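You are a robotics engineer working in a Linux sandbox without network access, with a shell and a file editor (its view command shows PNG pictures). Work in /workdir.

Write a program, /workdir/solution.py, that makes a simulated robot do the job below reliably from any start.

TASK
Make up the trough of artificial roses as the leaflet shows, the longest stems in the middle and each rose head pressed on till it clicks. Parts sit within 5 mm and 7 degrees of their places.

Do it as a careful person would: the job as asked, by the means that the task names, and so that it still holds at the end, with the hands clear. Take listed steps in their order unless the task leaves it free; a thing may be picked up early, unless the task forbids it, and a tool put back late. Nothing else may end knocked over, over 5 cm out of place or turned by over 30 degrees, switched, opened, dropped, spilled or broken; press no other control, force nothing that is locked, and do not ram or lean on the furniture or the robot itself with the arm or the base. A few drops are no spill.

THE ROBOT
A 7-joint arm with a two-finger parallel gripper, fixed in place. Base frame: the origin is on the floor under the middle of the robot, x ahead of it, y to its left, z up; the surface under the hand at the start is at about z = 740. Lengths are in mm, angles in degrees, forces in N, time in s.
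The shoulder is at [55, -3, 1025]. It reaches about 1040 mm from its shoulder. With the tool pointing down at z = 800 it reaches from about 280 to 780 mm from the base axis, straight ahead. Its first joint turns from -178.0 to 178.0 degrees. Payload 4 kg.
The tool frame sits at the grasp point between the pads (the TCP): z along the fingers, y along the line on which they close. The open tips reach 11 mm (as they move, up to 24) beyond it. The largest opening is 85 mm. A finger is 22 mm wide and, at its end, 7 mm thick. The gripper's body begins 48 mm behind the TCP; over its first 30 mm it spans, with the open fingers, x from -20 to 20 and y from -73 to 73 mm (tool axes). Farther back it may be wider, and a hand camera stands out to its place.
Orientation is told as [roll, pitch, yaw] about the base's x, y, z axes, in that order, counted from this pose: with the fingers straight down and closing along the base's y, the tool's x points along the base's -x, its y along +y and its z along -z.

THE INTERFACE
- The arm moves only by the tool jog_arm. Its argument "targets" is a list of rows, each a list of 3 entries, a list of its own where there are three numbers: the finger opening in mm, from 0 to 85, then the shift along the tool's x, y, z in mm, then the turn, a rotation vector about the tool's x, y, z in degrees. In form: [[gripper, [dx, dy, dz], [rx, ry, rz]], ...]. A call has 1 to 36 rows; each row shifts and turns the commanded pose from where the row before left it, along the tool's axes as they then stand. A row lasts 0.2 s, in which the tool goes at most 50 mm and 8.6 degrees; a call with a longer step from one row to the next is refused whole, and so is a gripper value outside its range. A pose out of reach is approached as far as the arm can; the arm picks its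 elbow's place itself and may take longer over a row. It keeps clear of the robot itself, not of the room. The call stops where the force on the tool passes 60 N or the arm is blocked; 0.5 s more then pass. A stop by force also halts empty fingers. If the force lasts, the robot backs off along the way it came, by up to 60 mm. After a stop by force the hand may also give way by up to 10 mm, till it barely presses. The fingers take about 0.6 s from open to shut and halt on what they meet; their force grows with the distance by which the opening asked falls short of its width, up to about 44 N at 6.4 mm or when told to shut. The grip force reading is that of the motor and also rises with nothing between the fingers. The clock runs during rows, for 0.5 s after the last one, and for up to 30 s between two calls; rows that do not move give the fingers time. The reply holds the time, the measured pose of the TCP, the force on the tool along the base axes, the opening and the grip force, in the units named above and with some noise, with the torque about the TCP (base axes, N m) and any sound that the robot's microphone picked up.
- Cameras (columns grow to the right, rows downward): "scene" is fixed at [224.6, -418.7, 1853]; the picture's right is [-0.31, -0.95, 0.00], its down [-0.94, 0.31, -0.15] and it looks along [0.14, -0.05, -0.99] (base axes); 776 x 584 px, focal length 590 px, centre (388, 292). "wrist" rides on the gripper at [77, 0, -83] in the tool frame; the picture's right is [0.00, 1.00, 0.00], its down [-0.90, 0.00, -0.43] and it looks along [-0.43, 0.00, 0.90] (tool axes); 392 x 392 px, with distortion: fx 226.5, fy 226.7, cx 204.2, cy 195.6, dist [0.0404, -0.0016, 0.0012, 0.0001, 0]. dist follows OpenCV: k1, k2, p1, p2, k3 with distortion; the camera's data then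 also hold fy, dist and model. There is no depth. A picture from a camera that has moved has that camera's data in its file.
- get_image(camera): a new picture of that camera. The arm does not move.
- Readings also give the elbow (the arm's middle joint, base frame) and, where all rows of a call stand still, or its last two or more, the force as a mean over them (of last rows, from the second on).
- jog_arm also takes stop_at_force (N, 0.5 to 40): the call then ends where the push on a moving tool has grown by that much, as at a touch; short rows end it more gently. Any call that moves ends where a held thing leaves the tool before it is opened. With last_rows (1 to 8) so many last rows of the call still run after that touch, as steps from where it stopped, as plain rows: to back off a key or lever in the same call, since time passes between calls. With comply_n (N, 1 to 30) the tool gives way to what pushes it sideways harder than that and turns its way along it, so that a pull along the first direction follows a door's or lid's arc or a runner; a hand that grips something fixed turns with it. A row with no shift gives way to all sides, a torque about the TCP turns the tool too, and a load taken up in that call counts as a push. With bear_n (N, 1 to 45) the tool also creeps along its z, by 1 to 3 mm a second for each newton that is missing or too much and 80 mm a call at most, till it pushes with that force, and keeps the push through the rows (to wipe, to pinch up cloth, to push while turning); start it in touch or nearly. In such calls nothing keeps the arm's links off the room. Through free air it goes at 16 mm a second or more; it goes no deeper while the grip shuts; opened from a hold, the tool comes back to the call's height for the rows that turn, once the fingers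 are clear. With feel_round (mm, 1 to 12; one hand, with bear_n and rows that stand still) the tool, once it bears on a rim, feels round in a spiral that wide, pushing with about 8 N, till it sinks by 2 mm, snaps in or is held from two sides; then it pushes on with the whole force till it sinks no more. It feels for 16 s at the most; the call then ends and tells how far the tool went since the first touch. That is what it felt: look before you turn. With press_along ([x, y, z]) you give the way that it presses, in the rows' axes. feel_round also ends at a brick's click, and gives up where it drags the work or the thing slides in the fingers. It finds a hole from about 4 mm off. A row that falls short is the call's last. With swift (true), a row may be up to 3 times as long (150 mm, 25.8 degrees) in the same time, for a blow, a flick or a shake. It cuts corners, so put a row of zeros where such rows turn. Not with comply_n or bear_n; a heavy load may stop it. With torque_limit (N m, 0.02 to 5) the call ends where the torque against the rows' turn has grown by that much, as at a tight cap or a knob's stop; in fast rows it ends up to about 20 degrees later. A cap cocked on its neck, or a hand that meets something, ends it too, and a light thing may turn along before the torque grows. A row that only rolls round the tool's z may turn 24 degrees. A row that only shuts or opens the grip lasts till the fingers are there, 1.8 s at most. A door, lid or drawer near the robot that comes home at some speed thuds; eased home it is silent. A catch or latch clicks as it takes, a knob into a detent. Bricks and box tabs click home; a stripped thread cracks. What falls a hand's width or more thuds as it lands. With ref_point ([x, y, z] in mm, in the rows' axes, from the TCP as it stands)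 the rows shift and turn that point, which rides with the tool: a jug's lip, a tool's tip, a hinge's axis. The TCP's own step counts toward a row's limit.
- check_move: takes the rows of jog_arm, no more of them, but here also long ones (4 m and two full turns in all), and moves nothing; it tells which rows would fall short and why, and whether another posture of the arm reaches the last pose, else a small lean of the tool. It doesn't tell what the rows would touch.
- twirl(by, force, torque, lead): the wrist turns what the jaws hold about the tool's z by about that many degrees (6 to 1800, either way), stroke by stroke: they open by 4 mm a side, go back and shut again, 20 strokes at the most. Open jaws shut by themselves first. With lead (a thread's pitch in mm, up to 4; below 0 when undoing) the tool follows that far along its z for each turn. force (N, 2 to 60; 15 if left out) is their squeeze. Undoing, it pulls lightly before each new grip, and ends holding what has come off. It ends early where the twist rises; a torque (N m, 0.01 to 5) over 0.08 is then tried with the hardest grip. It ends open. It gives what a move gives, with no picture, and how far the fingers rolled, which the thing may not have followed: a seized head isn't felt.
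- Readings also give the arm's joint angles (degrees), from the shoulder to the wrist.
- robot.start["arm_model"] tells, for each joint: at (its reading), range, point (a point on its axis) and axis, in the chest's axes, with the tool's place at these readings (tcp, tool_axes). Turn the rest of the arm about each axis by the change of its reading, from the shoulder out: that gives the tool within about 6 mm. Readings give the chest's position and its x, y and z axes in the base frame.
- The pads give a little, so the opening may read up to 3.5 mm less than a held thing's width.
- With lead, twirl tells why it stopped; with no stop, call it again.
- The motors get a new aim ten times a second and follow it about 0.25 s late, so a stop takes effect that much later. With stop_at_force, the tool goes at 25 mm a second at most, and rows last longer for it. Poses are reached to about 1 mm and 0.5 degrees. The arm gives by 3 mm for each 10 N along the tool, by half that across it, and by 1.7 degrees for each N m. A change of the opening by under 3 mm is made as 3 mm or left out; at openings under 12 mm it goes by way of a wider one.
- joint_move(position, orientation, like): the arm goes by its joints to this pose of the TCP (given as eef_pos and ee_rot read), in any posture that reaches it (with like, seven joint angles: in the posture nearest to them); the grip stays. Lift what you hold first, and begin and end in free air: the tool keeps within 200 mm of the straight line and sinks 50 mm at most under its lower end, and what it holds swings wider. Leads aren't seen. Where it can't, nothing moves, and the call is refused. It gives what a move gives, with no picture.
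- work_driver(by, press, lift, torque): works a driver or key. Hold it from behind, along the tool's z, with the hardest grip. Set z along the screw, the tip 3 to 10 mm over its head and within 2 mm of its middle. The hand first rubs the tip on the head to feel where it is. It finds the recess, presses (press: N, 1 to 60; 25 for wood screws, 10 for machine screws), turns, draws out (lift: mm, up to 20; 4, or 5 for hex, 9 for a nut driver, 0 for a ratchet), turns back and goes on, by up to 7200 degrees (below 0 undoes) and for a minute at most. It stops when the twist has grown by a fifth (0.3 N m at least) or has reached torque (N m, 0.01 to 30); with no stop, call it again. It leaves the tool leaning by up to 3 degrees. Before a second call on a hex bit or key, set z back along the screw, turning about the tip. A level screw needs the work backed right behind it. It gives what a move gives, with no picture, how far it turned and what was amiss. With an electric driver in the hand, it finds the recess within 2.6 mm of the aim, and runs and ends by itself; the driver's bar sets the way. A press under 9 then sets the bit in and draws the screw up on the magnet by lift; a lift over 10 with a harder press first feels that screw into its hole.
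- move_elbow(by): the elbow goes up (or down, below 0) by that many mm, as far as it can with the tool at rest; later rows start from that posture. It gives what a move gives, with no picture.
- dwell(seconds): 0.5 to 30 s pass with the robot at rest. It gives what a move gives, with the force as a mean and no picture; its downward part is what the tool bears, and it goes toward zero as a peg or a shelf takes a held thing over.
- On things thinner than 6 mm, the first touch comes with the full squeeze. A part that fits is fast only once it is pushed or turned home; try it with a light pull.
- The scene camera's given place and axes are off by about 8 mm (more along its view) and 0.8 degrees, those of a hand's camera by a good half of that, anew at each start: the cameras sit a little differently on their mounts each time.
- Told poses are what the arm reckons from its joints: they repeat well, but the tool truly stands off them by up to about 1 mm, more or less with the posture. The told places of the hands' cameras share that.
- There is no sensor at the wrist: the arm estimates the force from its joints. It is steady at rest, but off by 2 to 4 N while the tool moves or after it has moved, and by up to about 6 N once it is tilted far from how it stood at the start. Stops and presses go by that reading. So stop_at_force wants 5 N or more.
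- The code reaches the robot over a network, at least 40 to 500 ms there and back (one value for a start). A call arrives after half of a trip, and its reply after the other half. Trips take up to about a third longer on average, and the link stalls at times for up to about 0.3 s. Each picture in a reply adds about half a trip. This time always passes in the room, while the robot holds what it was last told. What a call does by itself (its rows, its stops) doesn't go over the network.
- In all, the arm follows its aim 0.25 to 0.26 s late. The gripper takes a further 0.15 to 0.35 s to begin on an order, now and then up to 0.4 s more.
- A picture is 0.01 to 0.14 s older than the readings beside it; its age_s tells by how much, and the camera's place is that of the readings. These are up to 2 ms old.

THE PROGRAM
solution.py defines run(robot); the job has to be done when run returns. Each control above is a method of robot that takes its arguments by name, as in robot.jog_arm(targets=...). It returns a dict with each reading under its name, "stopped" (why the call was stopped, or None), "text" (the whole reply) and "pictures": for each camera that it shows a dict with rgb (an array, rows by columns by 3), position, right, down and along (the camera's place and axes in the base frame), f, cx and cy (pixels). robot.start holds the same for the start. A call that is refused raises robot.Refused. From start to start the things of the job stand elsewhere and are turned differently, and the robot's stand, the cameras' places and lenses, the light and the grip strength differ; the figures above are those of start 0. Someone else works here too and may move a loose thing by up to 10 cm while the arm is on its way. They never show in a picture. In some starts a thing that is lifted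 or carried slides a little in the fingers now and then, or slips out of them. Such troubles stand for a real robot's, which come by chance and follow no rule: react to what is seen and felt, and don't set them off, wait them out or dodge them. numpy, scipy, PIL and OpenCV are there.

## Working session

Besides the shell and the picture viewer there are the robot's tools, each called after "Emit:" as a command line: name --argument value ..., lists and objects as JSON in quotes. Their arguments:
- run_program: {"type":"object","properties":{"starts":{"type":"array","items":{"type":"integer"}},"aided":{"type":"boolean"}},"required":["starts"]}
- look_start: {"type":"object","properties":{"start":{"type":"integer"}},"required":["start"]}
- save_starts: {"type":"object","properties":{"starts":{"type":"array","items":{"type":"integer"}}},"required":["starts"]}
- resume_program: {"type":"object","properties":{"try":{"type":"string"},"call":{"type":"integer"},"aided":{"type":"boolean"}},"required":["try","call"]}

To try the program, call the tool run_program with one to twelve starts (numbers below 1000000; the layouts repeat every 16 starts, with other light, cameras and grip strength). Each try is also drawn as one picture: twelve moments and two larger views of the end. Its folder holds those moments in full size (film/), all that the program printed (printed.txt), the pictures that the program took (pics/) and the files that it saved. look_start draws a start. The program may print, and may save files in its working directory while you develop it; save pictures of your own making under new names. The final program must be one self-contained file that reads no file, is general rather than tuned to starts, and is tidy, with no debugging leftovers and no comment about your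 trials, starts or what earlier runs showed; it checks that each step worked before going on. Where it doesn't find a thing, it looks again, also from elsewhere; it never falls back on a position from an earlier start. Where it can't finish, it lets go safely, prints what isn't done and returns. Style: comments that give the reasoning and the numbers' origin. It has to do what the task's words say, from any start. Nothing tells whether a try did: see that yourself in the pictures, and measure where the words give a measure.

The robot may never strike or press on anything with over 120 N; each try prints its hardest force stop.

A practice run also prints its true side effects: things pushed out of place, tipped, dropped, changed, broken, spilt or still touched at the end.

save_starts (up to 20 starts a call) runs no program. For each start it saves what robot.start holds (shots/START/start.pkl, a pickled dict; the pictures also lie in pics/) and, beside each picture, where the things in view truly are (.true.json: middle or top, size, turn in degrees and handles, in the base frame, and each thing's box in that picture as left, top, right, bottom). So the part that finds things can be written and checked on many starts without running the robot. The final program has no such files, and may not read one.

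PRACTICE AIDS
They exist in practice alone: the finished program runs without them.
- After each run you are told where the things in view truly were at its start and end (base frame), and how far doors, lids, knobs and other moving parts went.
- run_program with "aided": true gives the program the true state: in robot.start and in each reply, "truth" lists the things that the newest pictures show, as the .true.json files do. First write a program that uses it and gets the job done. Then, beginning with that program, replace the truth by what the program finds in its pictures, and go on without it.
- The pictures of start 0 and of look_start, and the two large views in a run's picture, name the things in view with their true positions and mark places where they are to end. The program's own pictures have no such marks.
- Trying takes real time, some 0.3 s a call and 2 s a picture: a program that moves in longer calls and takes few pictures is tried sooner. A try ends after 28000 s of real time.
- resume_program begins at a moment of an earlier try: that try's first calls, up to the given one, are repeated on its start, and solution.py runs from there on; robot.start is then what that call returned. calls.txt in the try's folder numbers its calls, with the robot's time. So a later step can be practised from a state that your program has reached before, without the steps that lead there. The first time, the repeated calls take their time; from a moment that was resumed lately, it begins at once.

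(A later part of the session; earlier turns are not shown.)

View /tmp/a.png

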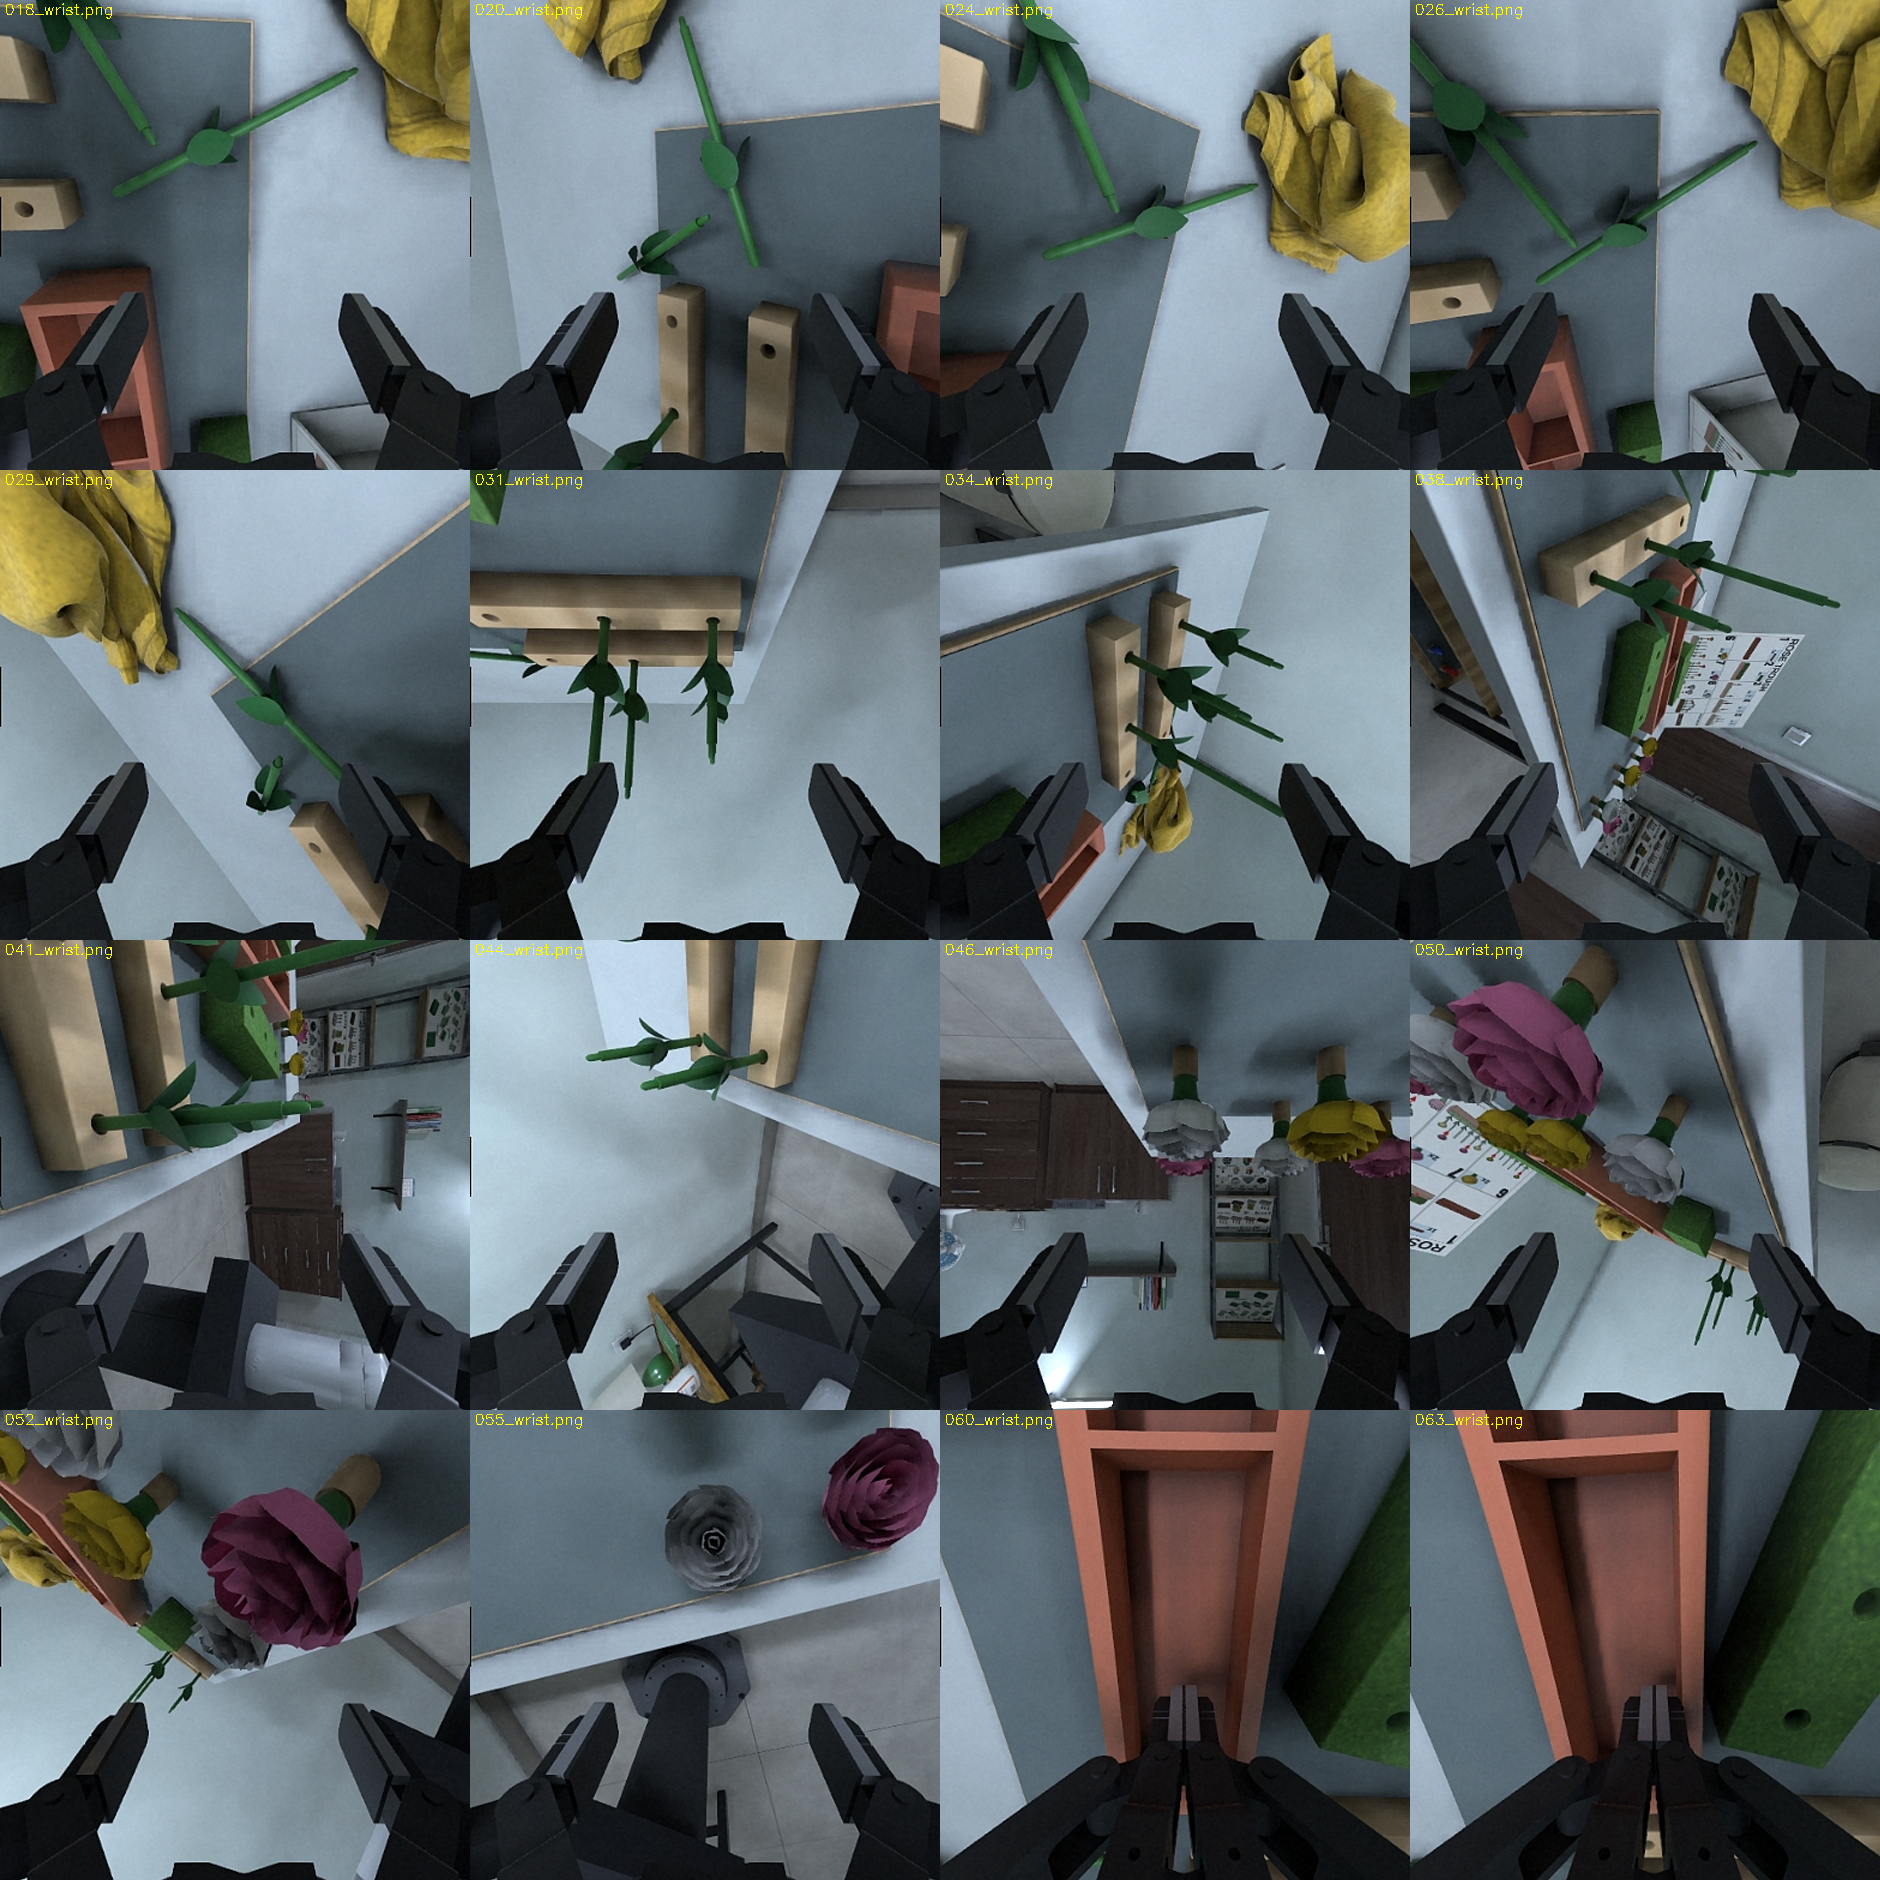

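```bash
cd /workdir; ls; ls dev dev/parts data runs; cat dev/parts/00_head.py dev/parts/10_geom.py
```

```text
data
dev
pics
runs
shots
solution.py
start0
data:
s10.pkl
s1008.pkl
s12.pkl
s13.pkl
s21.pkl
s27.pkl
s4.pkl
s7.pkl
s8.pkl

dev:
base0.py
lib.py
mont.py
parts

dev/parts:
00_head.py
10_geom.py
20_arm.py
30_view.py

runs:
002_start13
004_start0
005_start0
006_start1
007_start12
007_start4
008_start10
008_start13
008_start21
008_start27
008_start7
008_start8
009_start8
"""Makes up the rose trough in the leaflet's order.

Moss blocks go into the two bays, stems into the moss from the outside in (short, medium, long),
and the heads onto them (yellow, pink, white). Everything is measured with the hand camera, whose
mount is calibrated first. Every move is planned against a model of what the pictures showed.
Lengths are in mm, angles in degrees, forces in N; places are in the base frame unless stated.
"""
import itertools

import cv2
import numpy as np
from scipy import ndimage
from scipy.optimize import least_squares
from scipy.spatial import cKDTree
from scipy.spatial.transform import Rotation


# ---------------------------------------------------------------------------------------------
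# Geometry
# ---------------------------------------------------------------------------------------------
EX, EY, UP = np.eye(3)
TOOL_AT_ZERO = np.diag([-1.0, 1.0, -1.0])       # the tool's axes where ee_rot reads 0, 0, 0


def norm(v):
    return np.linalg.norm(v, axis=-1)


def unit(v):
    v = np.asarray(v, float)
    return v / np.maximum(norm(v), 1e-9)[..., None]


def level(v):
    """The horizontal part of a vector."""
    return np.asarray(v, float) * [1, 1, 0]


def heading(degrees):
    return np.array([np.cos(np.radians(degrees)), np.sin(np.radians(degrees)), 0.0])


def angle(a, b):
    return np.degrees(np.arccos(np.clip(np.sum(unit(a) * unit(b), axis=-1), -1, 1)))


def turn(axis, degrees):
    return Rotation.from_rotvec(unit(axis) * degrees, degrees=True).as_matrix()


def axes(z, x_hint):
    """A rotation with the given z whose x lies as near to x_hint as it can."""
    z = unit(z)
    if norm(np.cross(z, unit(x_hint))) < 1e-4:
        x_hint = EX if abs(z[0]) < 0.9 else EY
    y = unit(np.cross(z, x_hint))
    return np.column_stack([np.cross(y, z), y, z])


class Pose:
    """A rigid placement: origin p, and axes as the columns of R."""

    def __init__(self, p=(0, 0, 0), R=None):
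        self.p = np.array(p, float)
        self.R = np.eye(3) if R is None else np.array(R, float)

    x = property(lambda self: self.R[:, 0])
    y = property(lambda self: self.R[:, 1])
    z = property(lambda self: self.R[:, 2])

    def __matmul__(self, other):
        return Pose(self.p + self.R @ other.p, self.R @ other.R)

    def __call__(self, points):
        return np.asarray(points, float) @ self.R.T + self.p

    def local(self, points):
        return (np.asarray(points, float) - self.p) @ self.R

    def inverse(self):
        return Pose(-self.R.T @ self.p, self.R.T)

    def shifted(self, by):
        return Pose(self.p + by, self.R)

    def nudged(self, step):
        """Moved by step[:3] (mm) and turned by step[3:] (degrees) along its own axes."""
        return self @ Pose(step[:3], Rotation.from_rotvec(step[3:6], degrees=True).as_matrix())

    def turn_to(self, other):
        return Rotation.from_matrix(self.R.T @ other.R).as_rotvec(degrees=True)


class Box:
    def __init__(self, pose, size):
        self.pose, self.half = pose, np.array(size, float) / 2

    def distance(self, points):
        out = np.abs(self.pose.local(points)) - self.half
        return norm(np.maximum(out, 0)) + np.minimum(out.max(axis=-1), 0)


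class Rod:
    """All that lies within radius of the segment from a to b."""

    def __init__(self, a, b, radius):
        self.a, self.span, self.radius = np.array(a, float), np.subtract(b, a), radius

    def distance(self, points):
        rel = points - self.a
        t = np.clip(rel @ self.span / max(self.span @ self.span, 1e-9), 0, 1)
        return norm(rel - t[..., None] * self.span) - self.radius


class Cloud:
    """All that lies within radius of any of the points."""

    def __init__(self, points, radius):
        self.points, self.tree, self.radius = points, cKDTree(points), radius

    def distance(self, points):
        return np.minimum(self.tree.query(points, distance_upper_bound=110)[0], 110) - self.radius


class Slab:
    """All that lies under the height z."""

    def __init__(self, z):
        self.z = z

    def distance(self, points):
        return points[..., 2] - self.z
```

```bash
cd /workdir; cat dev/parts/20_arm.py
```

```text
# ---------------------------------------------------------------------------------------------
# The arm: reach, clearance, paths
# ---------------------------------------------------------------------------------------------
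OPEN = 85.0


class Setback(Exception):
    """A step did not go as planned; the caller looks again and tries anew."""


def finger_tip(opening):
    """How far the tips reach beyond the TCP: they swing on 57.5 mm links, from 11 to 24 mm."""
    return np.sqrt(57.5 ** 2 - (37 - (OPEN - opening) / 2) ** 2) - 33


def hand_balls(opening, mount):
    """Balls (x, y, z, radius in the tool frame) that cover fingers, gripper, camera and wrist."""
    half, tip = opening / 2, finger_tip(opening)
    side = [(x, half + 3.7, tip - back, 3.7) for x in (-7.3, 0, 7.3) for back in (3.7, 11, 18, 26, 34)]
    side += [(x, half + y, tip, 0) for x in (-11, 11) for y in (0, 7)]
    side += [(x, half + y, tip - back, r) for x in (-5, 5) for y, back, r in ((8, 20, 6), (11, 33, 8))]
    inner, outer = np.array([half + 8, tip - 44.5]), np.array([half + 25.5, tip - 51])
    knuckle = np.array([55 + 7 * opening / OPEN, -63 - 24 * opening / OPEN])
    for t in (0, 0.33, 0.66, 1):
        side += [(x, *(inner + t * ([13, -77] - inner)), 7.5) for x in (-12, 0, 12)]
        side.append((0, *(outer + t * (knuckle - outer)), 11))
    side += [(0, 20, -68, 21), (0, 40, -80, 16), (62, 24, -160, 26)]
    middle = [(0, 0, -68, 21), (0, 0, -100, 41), (0, 0, -128, 42), (0, 0, -165, 49), (0, 0, -205, 49),
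              (0, 0, -255, 52), (0, 0, -310, 58), (62, 0, -160, 26), (55, 0, -120, 18),
              (*mount((0, 0, -10)), 23)]
    side = np.array(side, float)
    return np.vstack([side, side * [1, -1, 1, 1], middle])


class Arm:
    """Moves the tool along checked paths, with the elbow up and the wrist bent one way."""

    def __init__(self, robot):
        self.robot = robot
        self.reply = robot.start
        self.aim = self.pose                    # the commanded pose, from which rows count
        self.opening = OPEN                     # the commanded opening
        self.load = None                        # balls of the held thing, in the tool frame
        self.sounds = ""
        self.rng = np.random.default_rng(0)
        model, picture = robot.start["arm_model"], robot.start["pictures"]["wrist"]
        joints = np.array(model["point"]) + robot.start["chest position"]
        self.shoulder = np.array([*joints[0, :2], joints[1, 2]])
        self.upper, self.fore = norm(joints[3] - joints[1]), norm(joints[5] - joints[3])
        self.hand = norm(np.array(model["tcp"]) - model["point"][5])
        self.told_mount = self.pose.inverse() @ camera_pose(picture)
        self.mount = self.told_mount            # the hand camera in the tool frame

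    # ---- readings
    @property
    def pose(self):
        rotation = Rotation.from_euler("xyz", self.reply["ee_rot"], degrees=True).as_matrix()
        return Pose(self.reply["eef_pos"], rotation @ TOOL_AT_ZERO)

    @property
    def force(self):
        return np.array(self.reply["force"], float)

    @property
    def gap(self):
        return self.reply["opening"]

    # ---- kinematics, for arrays of places p and tool directions z
    def _links(self, p, z):
        """Elbow, wrist, the shoulder's distance to it, and the axes of the elbow and wrist joints."""
        wrist = p - self.hand * z
        reach = norm(wrist - self.shoulder)
        out = unit(wrist - self.shoulder)
        hinge = unit(np.cross(UP, out))
        along = np.clip((reach ** 2 + self.upper ** 2 - self.fore ** 2) / (2 * reach), 0, self.upper)
        elbow = (self.shoulder + along[..., None] * out
                 + np.sqrt(self.upper ** 2 - along ** 2)[..., None] * np.cross(out, hinge))
        return elbow, wrist, reach, hinge, unit(np.cross(wrist - elbow, z))

    def roll(self, p, R):
        """The last joint's angle."""
        pitch = self._links(p, R[..., 2])[4]
        return np.degrees(np.arctan2(np.sum(pitch * R[..., 0], -1), -np.sum(pitch * R[..., 1], -1)))

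    def with_roll(self, p, z, roll):
        """The tool's axes for a direction and an angle of the last joint."""
        pitch = self._links(p, z)[4]
        across, roll = np.cross(z, pitch), np.radians(roll)[..., None]
        x = np.sin(roll) * pitch + np.cos(roll) * across
        return np.stack([x, np.cross(z, x), z], axis=-1)

    def ease(self, p, R):
        """How far poses keep from the joints' limits and from a straight elbow or wrist.

        Below 0 is ruled out. The unit is about a degree; 2 mm of reach count as one.
        """
        z = R[..., 2]
        elbow, wrist, reach, hinge, pitch = self._links(p, z)
        bend = angle(wrist - elbow, z)
        return np.min([(self.upper + self.fore - 9 - reach) / 2, (reach - 290) / 2,
                       (norm(level(wrist - self.shoulder)) - 220) / 2, bend - 20, 113 - bend,
                       125 - angle(hinge, pitch), 160 - np.abs(self.roll(p, R))], axis=0)

    def clearance(self, p, R, shapes, opening=None, load=None):
        """For each pose, the least distance from hand, forearm and load to the shapes."""
        balls = hand_balls(self.opening if opening is None else opening, self.mount)
        if load is not None:
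            balls = np.vstack([balls, load])
        elbow, wrist = self._links(p, R[..., 2])[:2]
        forearm = wrist[:, None] + np.array([0.2, 0.4, 0.7])[:, None] * (elbow - wrist)[:, None]
        centres = np.concatenate([p[:, None] + balls[:, :3] @ R.transpose(0, 2, 1), forearm], axis=1)
        radii = np.r_[balls[:, 3], 55, 55, 55]
        return np.min([(shape.distance(centres) - radii).min(axis=1) for shape in shapes], axis=0)

    # ---- paths
    def _node(self, pose):
        return np.r_[pose.p, pose.z, self.roll(pose.p, pose.R)]

    @staticmethod
    def _length(a, b):
        """The length of a leg; a degree counts as the 3 mm that it moves the hand's far parts."""
        return norm(a[..., :3] - b[..., :3]) + 3 * angle(a[..., 3:6], b[..., 3:6]) + 1.5 * np.abs(a[..., 6] - b[..., 6])

    def effort(self, pose):
        return self._length(self._node(self.aim), self._node(pose))

    def _leg(self, a, b, spacing):
        """Poses from node a to node b. The last joint turns evenly, so it never meets its stop."""
        t = np.linspace(0, 1, 2 + int(self._length(a, b) / spacing))[:, None]
        nodes = a + t * (b - a)
        p, z = nodes[:, :3], unit(nodes[:, 3:6])
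        return p, self.with_roll(p, z, nodes[:, 6])

    def plan(self, goal, shapes, margin, detour):
        """Nodes of a short free path to goal, or None; detour(points) is a cost for bad places."""
        first, last = self._node(self.aim), self._node(goal)
        ends_p, ends_R = np.array([self.aim.p, goal.p]), np.array([self.aim.R, goal.R])
        tight = self.clearance(ends_p, ends_R, shapes, load=self.load)
        stiff = min(self.ease(ends_p, ends_R).min() - 1, 0)

        def free(a, b):
            p, R = self._leg(a, b, 14)
            if self.ease(p, R).min() < stiff:
                return False
            # Near an end that is itself tight, the margin may grow gradually from what it has.
            need = np.minimum(margin, (tight - 1 + 0.12 * norm(p[:, None] - ends_p)).min(axis=1))
            return all(np.all(self.clearance(p[k::4], R[k::4], shapes, load=self.load) >= need[k::4])
                       for k in (2, 0, 1, 3) if len(p) > k)

        def cost(route):
            return sum(self._length(a, b) + 40 + detour(np.linspace(a[:3], b[:3], 12)) * norm(b[:3] - a[:3])
                       for a, b in zip(route, route[1:]))

        def stray(node, spread):
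            shift = np.r_[self.rng.normal(0, spread, 2), abs(self.rng.normal(0, spread))]
            lean = node[3:6] + self.rng.normal(0, spread / 500, 3) - self.rng.uniform(0, spread / 100) * UP
            return np.r_[node[:3] + shift, unit(lean), np.clip(node[6] + self.rng.normal(0, spread / 4), -150, 150)]

        def moved(node, by):
            return np.r_[node[:3] + by, node[3:]]

        if cost([first, last]) <= self._length(first, last) + 41 and free(first, last):
            return [first, last]
        routes = [[first, last]]
        for rise in (25, 60, 110, 170):
            top = max(first[2], last[2]) + rise
            routes += [[first, moved(first, (top - first[2]) * UP), moved(last, (top - last[2]) * UP), last],
                       [first, moved(first, -rise * first[3:6]), moved(last, -rise * last[3:6]), last]]
        routes += [[first, stray(first + self.rng.uniform() * (last - first), 90), last] for _ in range(60)]
        for route in sorted(routes, key=cost):
            if all(free(a, b) for a, b in zip(route, route[1:])):
                return route
        # No simple route: grow a tree of free legs from either end until they can be joined.
        trees = [[[first]], [[last]]]
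        for k in range(700):
            mine, other = trees[k % 2], trees[1 - k % 2]
            branch = mine[self.rng.integers(len(mine))]
            node = stray(branch[-1], self.rng.choice([30, 60, 120]))
            if not free(branch[-1], node):
                continue
            mine.append(branch + [node])
            for twig in sorted(other, key=lambda b: self._length(b[-1], node))[:2]:
                if free(node, twig[-1]):
                    route = (mine[-1] + twig[::-1])[::-1 if k % 2 else 1]
                    short = [0]
                    while short[-1] < len(route) - 1:
                        short.append(next(j for j in range(len(route) - 1, short[-1], -1)
                                          if j == short[-1] + 1 or free(route[short[-1]], route[j])))
                    return [route[j] for j in short]
        return None

    # ---- moves
    def _take(self, reply):
        self.reply = reply
        self.sounds += "".join(line for line in reply["text"].splitlines() if line.startswith("heard"))

    def follow(self, poses, **options):
        """Runs one row for each pose; gives the reason if the call was stopped."""
        for at in range(0, len(poses), 36):
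            rows, last = [], self.aim
            for pose in poses[at:at + 36]:
                rows.append([self.opening, last.local(pose.p).tolist(), last.turn_to(pose).tolist()])
                last = pose
            self._take(self.robot.jog_arm(targets=rows, **options))
            self.aim = last
            if self.reply["stopped"] or "commanded pose" in self.reply["text"]:
                self.aim = self.pose
                return self.reply["stopped"] or "fell short"
        return None

    def line(self, goal, step=25.0, **options):
        """Moves straight to goal by rows of at most step mm."""
        start, spin = self.aim, self.aim.turn_to(goal)
        count = max(1, int(np.ceil(max(norm(goal.p - start.p) / step, norm(spin) / 6))))
        return self.follow([Pose(start.p + t * (goal.p - start.p), start.nudged(np.r_[0, 0, 0, t * spin]).R)
                            for t in np.arange(1, count + 1) / count], **options)

    def travel(self, goal, shapes, margin=18, detour=lambda points: 0):
        """Goes to goal round the shapes."""
        route = self.plan(goal, shapes, margin, detour) or self.plan(goal, shapes, margin / 2, detour)
        if route is None:
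            raise Setback("there is no free way")
        poses = []
        for a, b in zip(route, route[1:]):
            leg = [Pose(*pose) for pose in zip(*self._leg(a, b, 5))]
            kept = [leg[0]]
            for pose, after in zip(leg[1:], leg[2:]):
                if norm(after.p - kept[-1].p) > 42 or norm(kept[-1].turn_to(after)) > 8:
                    kept.append(pose)
            # The arm follows 0.25 s late; a row at rest keeps it from cutting the corner.
            poses += kept[1:] + [leg[-1], leg[-1]]
        stopped = self.follow(poses[:-1])
        if stopped or norm(self.pose.p - goal.p) > 6:
            raise Setback(f"a move ended early: {stopped}")
        if abs(self.reply["joint angles"][2]) > 25:
            self.raise_elbow()

    def raise_elbow(self):
        """Brings the elbow back over the arm's plane, where the reach model has it."""
        rise = self._links(self.aim.p, self.aim.z)[0][2] - self.reply["elbow"][2]
        if rise > 8:
            try:
                self._take(self.robot.move_elbow(by=float(rise)))
            except self.robot.Refused:
                pass

    def grip(self, opening):
        self.opening = float(opening)
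        return self.follow([self.aim])

    def snap(self):
        return View(self.robot.get_image(camera="wrist")["pictures"]["wrist"], self)
```

```bash
cd /workdir; cat dev/parts/30_view.py; cat dev/lib.py; cat dev/mont.py
```

```text
# ---------------------------------------------------------------------------------------------
# Pictures
# ---------------------------------------------------------------------------------------------
# Hue range, least and most saturation of each material, once the table top is balanced to grey.
COLOURS = {
    "pink": (-40, -8, 0.28, 1), "clay": (3, 20, 0.40, 1), "wood": (24, 37, 0.24, 0.55),
    "yellow": (35, 52, 0.50, 1), "moss": (76, 107, 0.28, 1), "stem": (107, 155, 0.20, 1),
    "green": (62, 160, 0.18, 1),
}


def camera_pose(picture):
    R = np.column_stack([picture["right"], picture["down"], picture["along"]])
    return Pose(picture["position"], Rotation.from_matrix(R).as_matrix())


def table_grey(rgb):
    """The colour of the table top: that of the brighter of the nearly colourless pixels."""
    smooth = cv2.GaussianBlur(rgb.astype(np.float32), (0, 0), 1)
    high, low = smooth.max(axis=2), smooth.min(axis=2)
    plain = high - low < 0.3 * high
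    return np.median(smooth[plain & (high >= np.percentile(high[plain], 80))], axis=0)


class View:
    """A picture with its camera. fix is the true camera's pose within the told one."""

    def __init__(self, picture, grey=None, fix=Pose(), opening=None):
        self.told, self.fix, self.opening = camera_pose(picture), fix, opening
        self.focal = np.array([picture["f"], picture.get("fy", picture["f"])])
        self.centre = np.array([picture["cx"], picture["cy"]])
        self.dist = np.array(picture.get("dist", np.zeros(5)), float)
        self.raw = picture["rgb"]
        self.size = np.array(self.raw.shape[1::-1])
        self.balance(table_grey(self.raw) if grey is None else grey)

    def balance(self, grey):
        self.rgb = cv2.GaussianBlur((self.raw / grey).astype(np.float32), (0, 0), 0.7)
        self.masks = {}

    @property
    def pose(self):
        return self.told @ self.fix

    @property
    def greenness(self):
        """Green less red. It is linear in the colours, so blur does not shift its edges."""
        return self.rgb[..., 1] - self.rgb[..., 0]

    def mask(self, colour):
        if colour not in self.masks:
            hue, saturation, value = cv2.split(cv2.cvtColor(self.rgb, cv2.COLOR_RGB2HSV))
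            low, high, least, most = COLOURS[colour]
            self.masks[colour] = (((hue - low) % 360 <= high - low) & (saturation >= least)
                                  & (saturation <= most) & (saturation * value > 0.035) & self.unmasked())
        return self.masks[colour]

    def unmasked(self):
        """The pixels that the gripper does not cover."""
        if "hand" not in self.masks:
            covered = np.zeros(self.raw.shape[:2], np.uint8)
            if self.opening is not None:
                mount = NOMINAL_MOUNT @ self.fix
                for part in gripper_outline(self.opening):
                    hull = cv2.convexHull(np.int32(self.pixels(mount.local(part)) + 0.5))
                    cv2.fillConvexPoly(covered, hull, 1)
            self.masks["hand"] = cv2.dilate(covered, np.ones((5, 5), np.uint8)) == 0
        return self.masks["hand"]

    def pixels(self, local):
        """Columns and rows of points given in the camera's frame; far off for those behind it."""
        x, y = np.moveaxis(np.clip(local[..., :2] / np.maximum(local[..., 2:], 1e-3), -3, 3), -1, 0)
        k1, k2, p1, p2, _ = self.dist
        r2 = x * x + y * y
        radial = 1 + np.minimum(r2, 3) * (k1 + k2 * np.minimum(r2, 3))
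        bent = [x * radial + 2 * p1 * x * y + p2 * (r2 + 2 * x * x), y * radial + 2 * p2 * x * y + p1 * (r2 + 2 * y * y)]
        return np.stack(bent, axis=-1) * self.focal + self.centre

    def project(self, points):
        return self.pixels(self.pose.local(points))

    def rays(self, pixels):
        matrix = np.array([[self.focal[0], 0, self.centre[0]], [0, self.focal[1], self.centre[1]], [0, 0, 1]])
        flat = cv2.undistortPoints(np.array(pixels, float).reshape(-1, 1, 2), matrix, self.dist)[:, 0]
        return unit(np.c_[flat, np.ones(len(flat))] @ self.pose.R.T)

    def on_level(self, pixels, z):
        """Where the pixels' rays meet the height z."""
        rays, eye = self.rays(pixels), self.pose.p
        return eye + rays * ((z - eye[2]) / np.minimum(rays[:, 2], -0.02))[:, None]

    def scale(self, points):
        """Pixels for each mm at these points."""
        return self.focal[0] / np.maximum(self.pose.local(points)[..., 2], 1)

    def at(self, image, pixels, outside=0):
        """The image's values at the nearest pixels."""
        index = np.rint(pixels).astype(int)
        inside = np.all((index >= 2) & (index < self.size - 2), axis=-1)
        index = index * inside[..., None]
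        return np.where(inside, image[index[..., 1], index[..., 0]], outside)

    def shows(self, pixels):
        return self.at(self.unmasked(), pixels, False)

    def sample(self, image, pixels):
        return ndimage.map_coordinates(image, [pixels[..., 1], pixels[..., 0]], order=1, mode="nearest")

    def normals(self, points, along, outward):
        """In the picture: the points, and unit normals of their edges that point outward."""
        here = self.project(points)
        normal = unit(self.project(points + 0.5 * along) - here)[:, ::-1] * [1, -1]
        return here, normal * np.sign(np.sum(normal * (self.project(points + 0.5 * outward) - here), -1))[:, None]

    def steepest_fall(self, image, here, normal, reach, least):
        """Looks up to reach px either way along each normal for the place where the image falls most.

        Gives the offsets in px, NaN where there is no fall of at least least per px.
        """
        steps = np.arange(-reach - 1.5, reach + 1.51, 0.5)
        lines = here[:, None] + steps[:, None] * normal[:, None]
        beside = normal[:, None, ::-1] * [1, -1]
        profile = np.mean([self.sample(image, lines + k * beside) for k in (-1, 0, 1)], axis=0)
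        fall = -ndimage.gaussian_filter1d(profile, 1.4, axis=1, order=1, mode="nearest") * 2
        best = 2 + np.argmax(fall[:, 2:-2] * (1 - 0.3 * (steps[2:-2] / reach) ** 2), axis=1)
        before, peak, after = (fall[np.arange(len(best)), best + k] for k in (-1, 0, 1))
        offset = steps[best] + 0.25 * np.clip((before - after) / np.minimum(before - 2 * peak + after, -1e-9), -2, 2)
        good = (peak > least) & (np.abs(offset) < reach) & self.shows(here + offset[:, None] * normal)
        return np.where(good, offset, np.nan)


NOMINAL_MOUNT = Pose((77, 0, -83.4), axes((-0.4305, 0, 0.9026), EY))


def gripper_outline(opening):
    """Corner sets, in the tool frame, of convex parts that cover what the camera sees of the gripper."""
    half, tip = opening / 2, finger_tip(opening)

    def prism(width, profile):
        return np.array([(x, y, z) for x in (-width, width) for y, z in profile])

    parts = [prism(11, [(half, tip), (half + 7.5, tip), (half, tip - 38), (half + 7.5, tip - 38)]),
             prism(14, [(half + 7, tip - 8), (half + 20, tip - 35), (half + 7, tip - 38)]),
             prism(20, [(half + 1, tip - 40), (half + 14, tip - 37), (half + 34, tip - 48), (70, -75), (7, -77)])]
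    return parts + [part * [1, -1, 1] for part in parts] + [prism(20, [(-30, -62), (30, -62), (-30, -75), (30, -75)])]


def edge_points(corners, spacing, margin=3):
    """Points round a flat convex polygon, with the edge's direction and the outward direction."""
    corners, rows = np.array(corners, float), []
    for a, b in zip(corners, np.roll(corners, -1, axis=0)):
        along, middle = unit(b - a), (a + b) / 2 - corners.mean(axis=0)
        for s in np.linspace(margin, norm(b - a) - margin, max(2, int(norm(b - a) / spacing))):
            rows.append([a + s * along, along, unit(middle - (middle @ along) * along)])
    return np.moveaxis(np.array(rows), 1, 0)


def rectangle(x0, x1, y0, y1, z):
    return [(x0, y0, z), (x1, y0, z), (x1, y1, z), (x0, y1, z)]


def solve(residuals, count, scale=0.5):
    """A least-squares fit from zero that gives little weight to errors beyond scale."""
    return least_squares(residuals, np.zeros(count), loss="cauchy", f_scale=scale, max_nfev=15,
                         diff_step=None, x_scale=1.0).x

import glob,pickle,sys,os
D=os.path.dirname(os.path.abspath(__file__))
for f in sorted(glob.glob(D+'/parts/*.py')): exec(compile(open(f).read(),f,'exec'),globals())
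sys.path.insert(0,D)
from mont import mont
def load(s):
    d=pickle.load(open(f'{D}/../data/s{s}.pkl','rb'))
    grey=np.median([table_grey(L['pic']['rgb']) for L in d['log'][:7]],0)
    V=[View(L['pic'],grey,opening=L['reply']['opening']) for L in d['log']]
    for v,L in zip(V,d['log']):
        v.tool=Pose(L['reply']['eef_pos'],Rotation.from_euler('xyz',L['reply']['ee_rot'],degrees=True).as_matrix()@TOOL_AT_ZERO)
    return d,V,Pose(*d['K'])
def draw(v,pts=(),scale=2,col=(0,255,255),im=None,px=False):
    if im is None: im=cv2.resize(np.clip(v.raw[:,:,::-1]*1.3,0,255).astype(np.uint8),None,fx=scale,fy=scale,interpolation=cv2.INTER_CUBIC)
    if len(pts):
        for q in (pts if px else v.project(np.array(pts))).reshape(-1,2):
            if np.all(np.isfinite(q)) and np.all(np.abs(q)<2000): cv2.circle(im,tuple(np.int32(((q+0.5)*scale-0.5)*16)),12,col,-1,cv2.LINE_AA,4)
    return im
import sys,cv2,numpy as np
def mont(files,out='/tmp/a.png',cols=2,scale=2.0,gain=1.0):
    ims=[]
    for f in files:
        im=cv2.imread(f) if isinstance(f,str) else f
        im=cv2.resize(im,None,fx=scale,fy=scale,interpolation=cv2.INTER_CUBIC if scale>=1 else cv2.INTER_AREA)
        im=np.clip(im*gain,0,255).astype(np.uint8)
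        if isinstance(f,str): cv2.putText(im,f.split('/')[-1],(4,14),0,0.5,(0,255,255),1)
        ims.append(im)
    h=max(i.shape[0] for i in ims);w=max(i.shape[1] for i in ims)
    rows=(len(ims)+cols-1)//cols
    M=np.zeros((rows*h,cols*w,3),np.uint8)
    for k,i in enumerate(ims): M[k//cols*h:k//cols*h+i.shape[0],k%cols*w:k%cols*w+i.shape[1]]=i
    cv2.imwrite(out,M)
if __name__=='__main__':
    mont(sys.argv[4:],cols=int(sys.argv[1]),scale=float(sys.argv[2]),gain=float(sys.argv[3]))
```

```bash
cd /workdir; cat /tmp/cal.py; cat /tmp/fing2.py; cat /tmp/view1.py
```

```text
import sys; sys.path.insert(0,'/workdir/dev')
from lib import *
def rim(dims):
    L,W,l,w,dv=dims
    a=edge_points(rectangle(-L,L,-W,W,0),6); b=edge_points(rectangle(-l,l,-w,w,0),6)
    b[2]*=-1
    return np.concatenate([a,b],1)
dims0=np.array([162,35,153,26,2.])
P0=rim(dims0)
def pts(dd):
    P=P0[0].copy(); outer=(np.abs(P[:,0])>161)|(np.abs(P[:,1])>34)
    ex=np.abs(P0[2][:,0])>.5
    P+=P0[2]*np.where(outer,np.where(ex,dd[0],dd[1]),np.where(ex,-dd[2],-dd[3]))[:,None]
    return P
res={}
for s in (4,7,8,10,12,13,21,27):
  for src in ('cam','tool'):
    d,V,K=load(s); V=V[1:12]
    if src=='tool':
        for v in V: v.told=v.tool@NOMINAL_MOUNT
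    T=K@Pose((0,0,55)); fix=Pose(); dd=np.zeros(4); pp=np.zeros(2)
    for it,reach in enumerate((8,6,4,3,2,2)):
        obs=[]
        for v in V:
            v.fix=fix; v.masks={}
            P=T(pts(dd)); here,n=v.normals(P,P0[1]@T.R.T,P0[2]@T.R.T)
            off=v.steepest_fall(v.rgb[...,0],here,n,reach,0.02)
            # skip edges with a narrow visible wall
            wall=np.sum((v.project(P-38*UP)-here)*n,-1)
            ok=np.isfinite(off)&((wall<0.3)|(wall>5)|(it<2))
            obs.append((v,ok,here[ok]+off[ok,None]*n[ok],n[ok]))
        def R(x):
            f=fix.nudged(x[:6]); t=T.nudged(np.r_[x[6:9],0,0,x[9]]); P=t(pts(dd+x[10:14]*(it>2)))
            return np.concatenate([np.sum((v.pixels((v.told@f).local(P[ok]))-q)*n,-1) for v,ok,q,n in obs]+[x*0.01])
        x=solve(R,14,0.5 if it>1 else 2); r=R(x)
        fix=fix.nudged(x[:6]); T=T.nudged(np.r_[x[6:9],0,0,x[9]]); dd+=x[10:14]*(it>2)
    print(s,src,'fix',fix.p.round(1),Pose().turn_to(fix).round(2),'T',K.local(T.p).round(1),K.turn_to(T).round(2)[2],'dims',(dims0[:4]+dd).round(1),'n',len(r),'mad',np.median(np.abs(r)).round(3))
    if src=='cam': res[s]=(fix.p,fix.R,T.p,T.R)
pickle.dump(res,open('/tmp/cal.pkl','wb'))
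import sys; sys.path.insert(0,'/workdir/dev')
from lib import *
res=pickle.load(open('/tmp/cal.pkl','rb'))
# edges: start, end, direction bright->dark
def edges(h,t,k):
    E=[((-11,h,t-6),(-11,h,t-33),(1,0,0),12),((-6,h,t+k[0]),(5,h,t+k[0]),(0,0,-1),4),
       ((11,h+1.2+k[1],t-6),(11,h+1.2+k[1],t-35),(0,-1,0),12),((11,h+6.7+k[2],t-18),(11,h+6.7+k[2],t-35),(0,1,0),8),
       ((9,h,t-0.7+k[3]),(9,h+1.5,t-0.7+k[3]),(0,0,-1),2),((11,h+2.6,t-37.5+k[4]),(11,h+5.4,t-37.5+k[4]),(0,0,-1),3)]
    out=[];ids=[]
    for sg in (1,-1):
        for i,(a,b,o,n) in enumerate(E):
            a,b,o=(np.array(w,float)*[1,sg,1] for w in (a,b,o))
            for p in np.linspace(a,b,n): out.append([p,unit(b-a),o]); ids.append(i)
    return np.moveaxis(np.array(out),1,0),np.array(ids)
S=list(res); data={}
for s in S:
    d,V,K=load(s); Vs=[v for v in V if v.opening>84][:8]
    v=V[0]; v.told=NOMINAL_MOUNT; v.fix=Pose(*res[s][:2]); h=v.opening/2; v.opening=None; v.masks={}
    data[s]=(v,np.mean([w.rgb.mean(2) for w in Vs],0),h)
k=np.zeros(5); sh={s:np.zeros(3) for s in S}
for reach in (4,3,2,2):
    obs={}
    for s in S:
        v,im,h=data[s]; (P,A,O),ids=edges(h,11,k)
        here,n=v.normals(P-sh[s],A,O); off=v.steepest_fall(im,here,n,reach,0.01); ok=np.isfinite(off)
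        obs[s]=(ok,here[ok]+off[ok,None]*n[ok],n[ok])
    def R(x):
        r=[]
        for i,s in enumerate(S):
            v,im,h=data[s]; ok,q,n=obs[s]
            d=sh[s]+x[5+3*i:8+3*i]
            r.append(np.sum((v.project(edges(h,11,k+x[:5])[0][0][ok]-d)-q)*n,-1)); r.append(d*0.02)
        return np.concatenate(r)
    x=solve(R,5+3*len(S)); k+=x[:5]
    for i,s in enumerate(S): sh[s]+=x[5+3*i:8+3*i]
print(k.round(2))
for s in S:
    v,im,h=data[s]; ok,q,n=obs[s]; r=np.sum((v.project(edges(h,11,k)[0][0][ok]-sh[s])-q)*n,-1)
    print(s,h,sh[s].round(2),ok.sum(),[round(float(np.mean(r[ids[ok]==i])),2) for i in range(6)],r.std().round(2))
print(np.mean(list(sh.values()),0))

def camera_pose(picture):
    R = np.column_stack([picture["right"], picture["down"], picture["along"]])
    return Pose(picture["position"], Rotation.from_matrix(R).as_matrix())
import pickle
LOG=[]
def View(pic,arm):
    LOG.append(dict(pic=pic,reply={k:v for k,v in arm.reply.items() if k!='pictures'},opening=arm.opening))
    m=arm.pose.inverse()@camera_pose(pic)
    #print('   mount',m.p.round(2),arm.told_mount.turn_to(m).round(2),'track',(arm.pose.p-arm.aim.p).round(1),'j',arm.reply['joint angles'],'roll',arm.roll(arm.aim.p,arm.aim.R).round(),'t',arm.reply['clock'])
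def look(arm,shapes,target,back,dist,roll=None):
    cands=[]
    for row in (-22,-14,-6):
        ray=arm.mount.R@np.array([0,np.sin(np.radians(row)),np.cos(np.radians(row))])
        for az in range(0,360,15):
            R=axes(-back,heading(az))@axes(ray,EX).T
            P=Pose(target+dist*unit(back)-R@arm.mount.p,R)
            cands.append(P)
    p=np.array([c.p for c in cands]);R=np.array([c.R for c in cands])
    ok=(arm.ease(p,R)>3)&(arm.clearance(p,R,shapes)>20)
    if not ok.any(): print('no view',target,back); return
    c=min([c for c,o in zip(cands,ok) if o],key=lambda c:arm.effort(c)+(0 if roll is None else 10*abs(arm.roll(c.p,c.R)-roll)))
    arm.travel(c,shapes); arm.snap()
def run(robot):
    arm=Arm(robot)
    hs=[t for t in robot.start['truth'] if 'head' in t['name']]
    K=Pose(R=turn(UP,hs[0]['yaw'])); K.p=np.mean([t['centre'] for t in hs],0)-K.R@[257.5,-106.5,47]
    shapes=[Slab(830),Box(K@Pose((-260,-100,100)),(130,220,200)),Box(K@Pose((280,330,130)),(480,250,280))]
    arm.line(arm.aim.shifted(unit(level(arm.shoulder-arm.aim.p))*30+UP*(1100-arm.aim.p[2])))
    j7=arm.reply['joint angles'][6]
    arm.line(Pose(arm.aim.p,turn(UP,-j7*0.5)@arm.aim.R)); arm.snap()
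    def d(az,tilt): return K.R@(np.sin(np.radians(tilt))*heading(az)+np.cos(np.radians(tilt))*UP)
    look(arm,shapes,K((0,-30,0)),d(-90,12),520,-90)
    look(arm,shapes,K((0,0,55)),d(-90,15),300,-90)
    look(arm,shapes,K((0,0,55)),d(-90,10),300,0)
    look(arm,shapes,K((0,0,55)),d(-60,25),300,90)
    look(arm,shapes,K((0,0,55)),d(-130,30),300,90)
    shapes=[Slab(749),Box(K@Pose((-260,-140,90)),(130,130,220)),Box(K@Pose((280,330,130)),(480,250,280)),Box(K@Pose((0,0,30)),(330,300,60)),Box(K@Pose((260,-100,35)),(130,220,70)),Box(K@Pose((-270,100,20)),(150,200,40)),Box(K@Pose((-330,280,40)),(200,160,80))]
    for az,t in ((-90,5),(-20,30),(-90,30),(-160,30),(0,45),(180,45)):
        look(arm,shapes,K((-267,110,24)),d(az,t),190)
    for az,t in ((0,70),(-40,70),(-120,70),(180,70),(20,50)):
        look(arm,shapes,K((-220,-188,85)),d(az,t),190)
    for az,t in ((180,70),(-140,65),(-40,70),(0,70),(-90,0)):
        look(arm,shapes,K((220,-186,45)),d(az,t),150)
    # is the trough fixed?
    arm.grip(0); g=Pose(K((-100,0,110)),axes(-UP,K.x)); arm.travel(g,shapes)
    arm.line(g.shifted(-45*UP)); arm.snap()
    print(arm.line(arm.aim.shifted(-30*K.y),step=2,stop_at_force=12),K.local(arm.pose.p),arm.force)
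    arm.snap(); arm.line(g.shifted(-45*UP)); arm.line(g)
    sc=robot.get_image(camera='scene')
    pickle.dump(dict(log=LOG,K=(K.p,K.R),start=robot.start,scene=sc),open('log.pkl','wb'))
```

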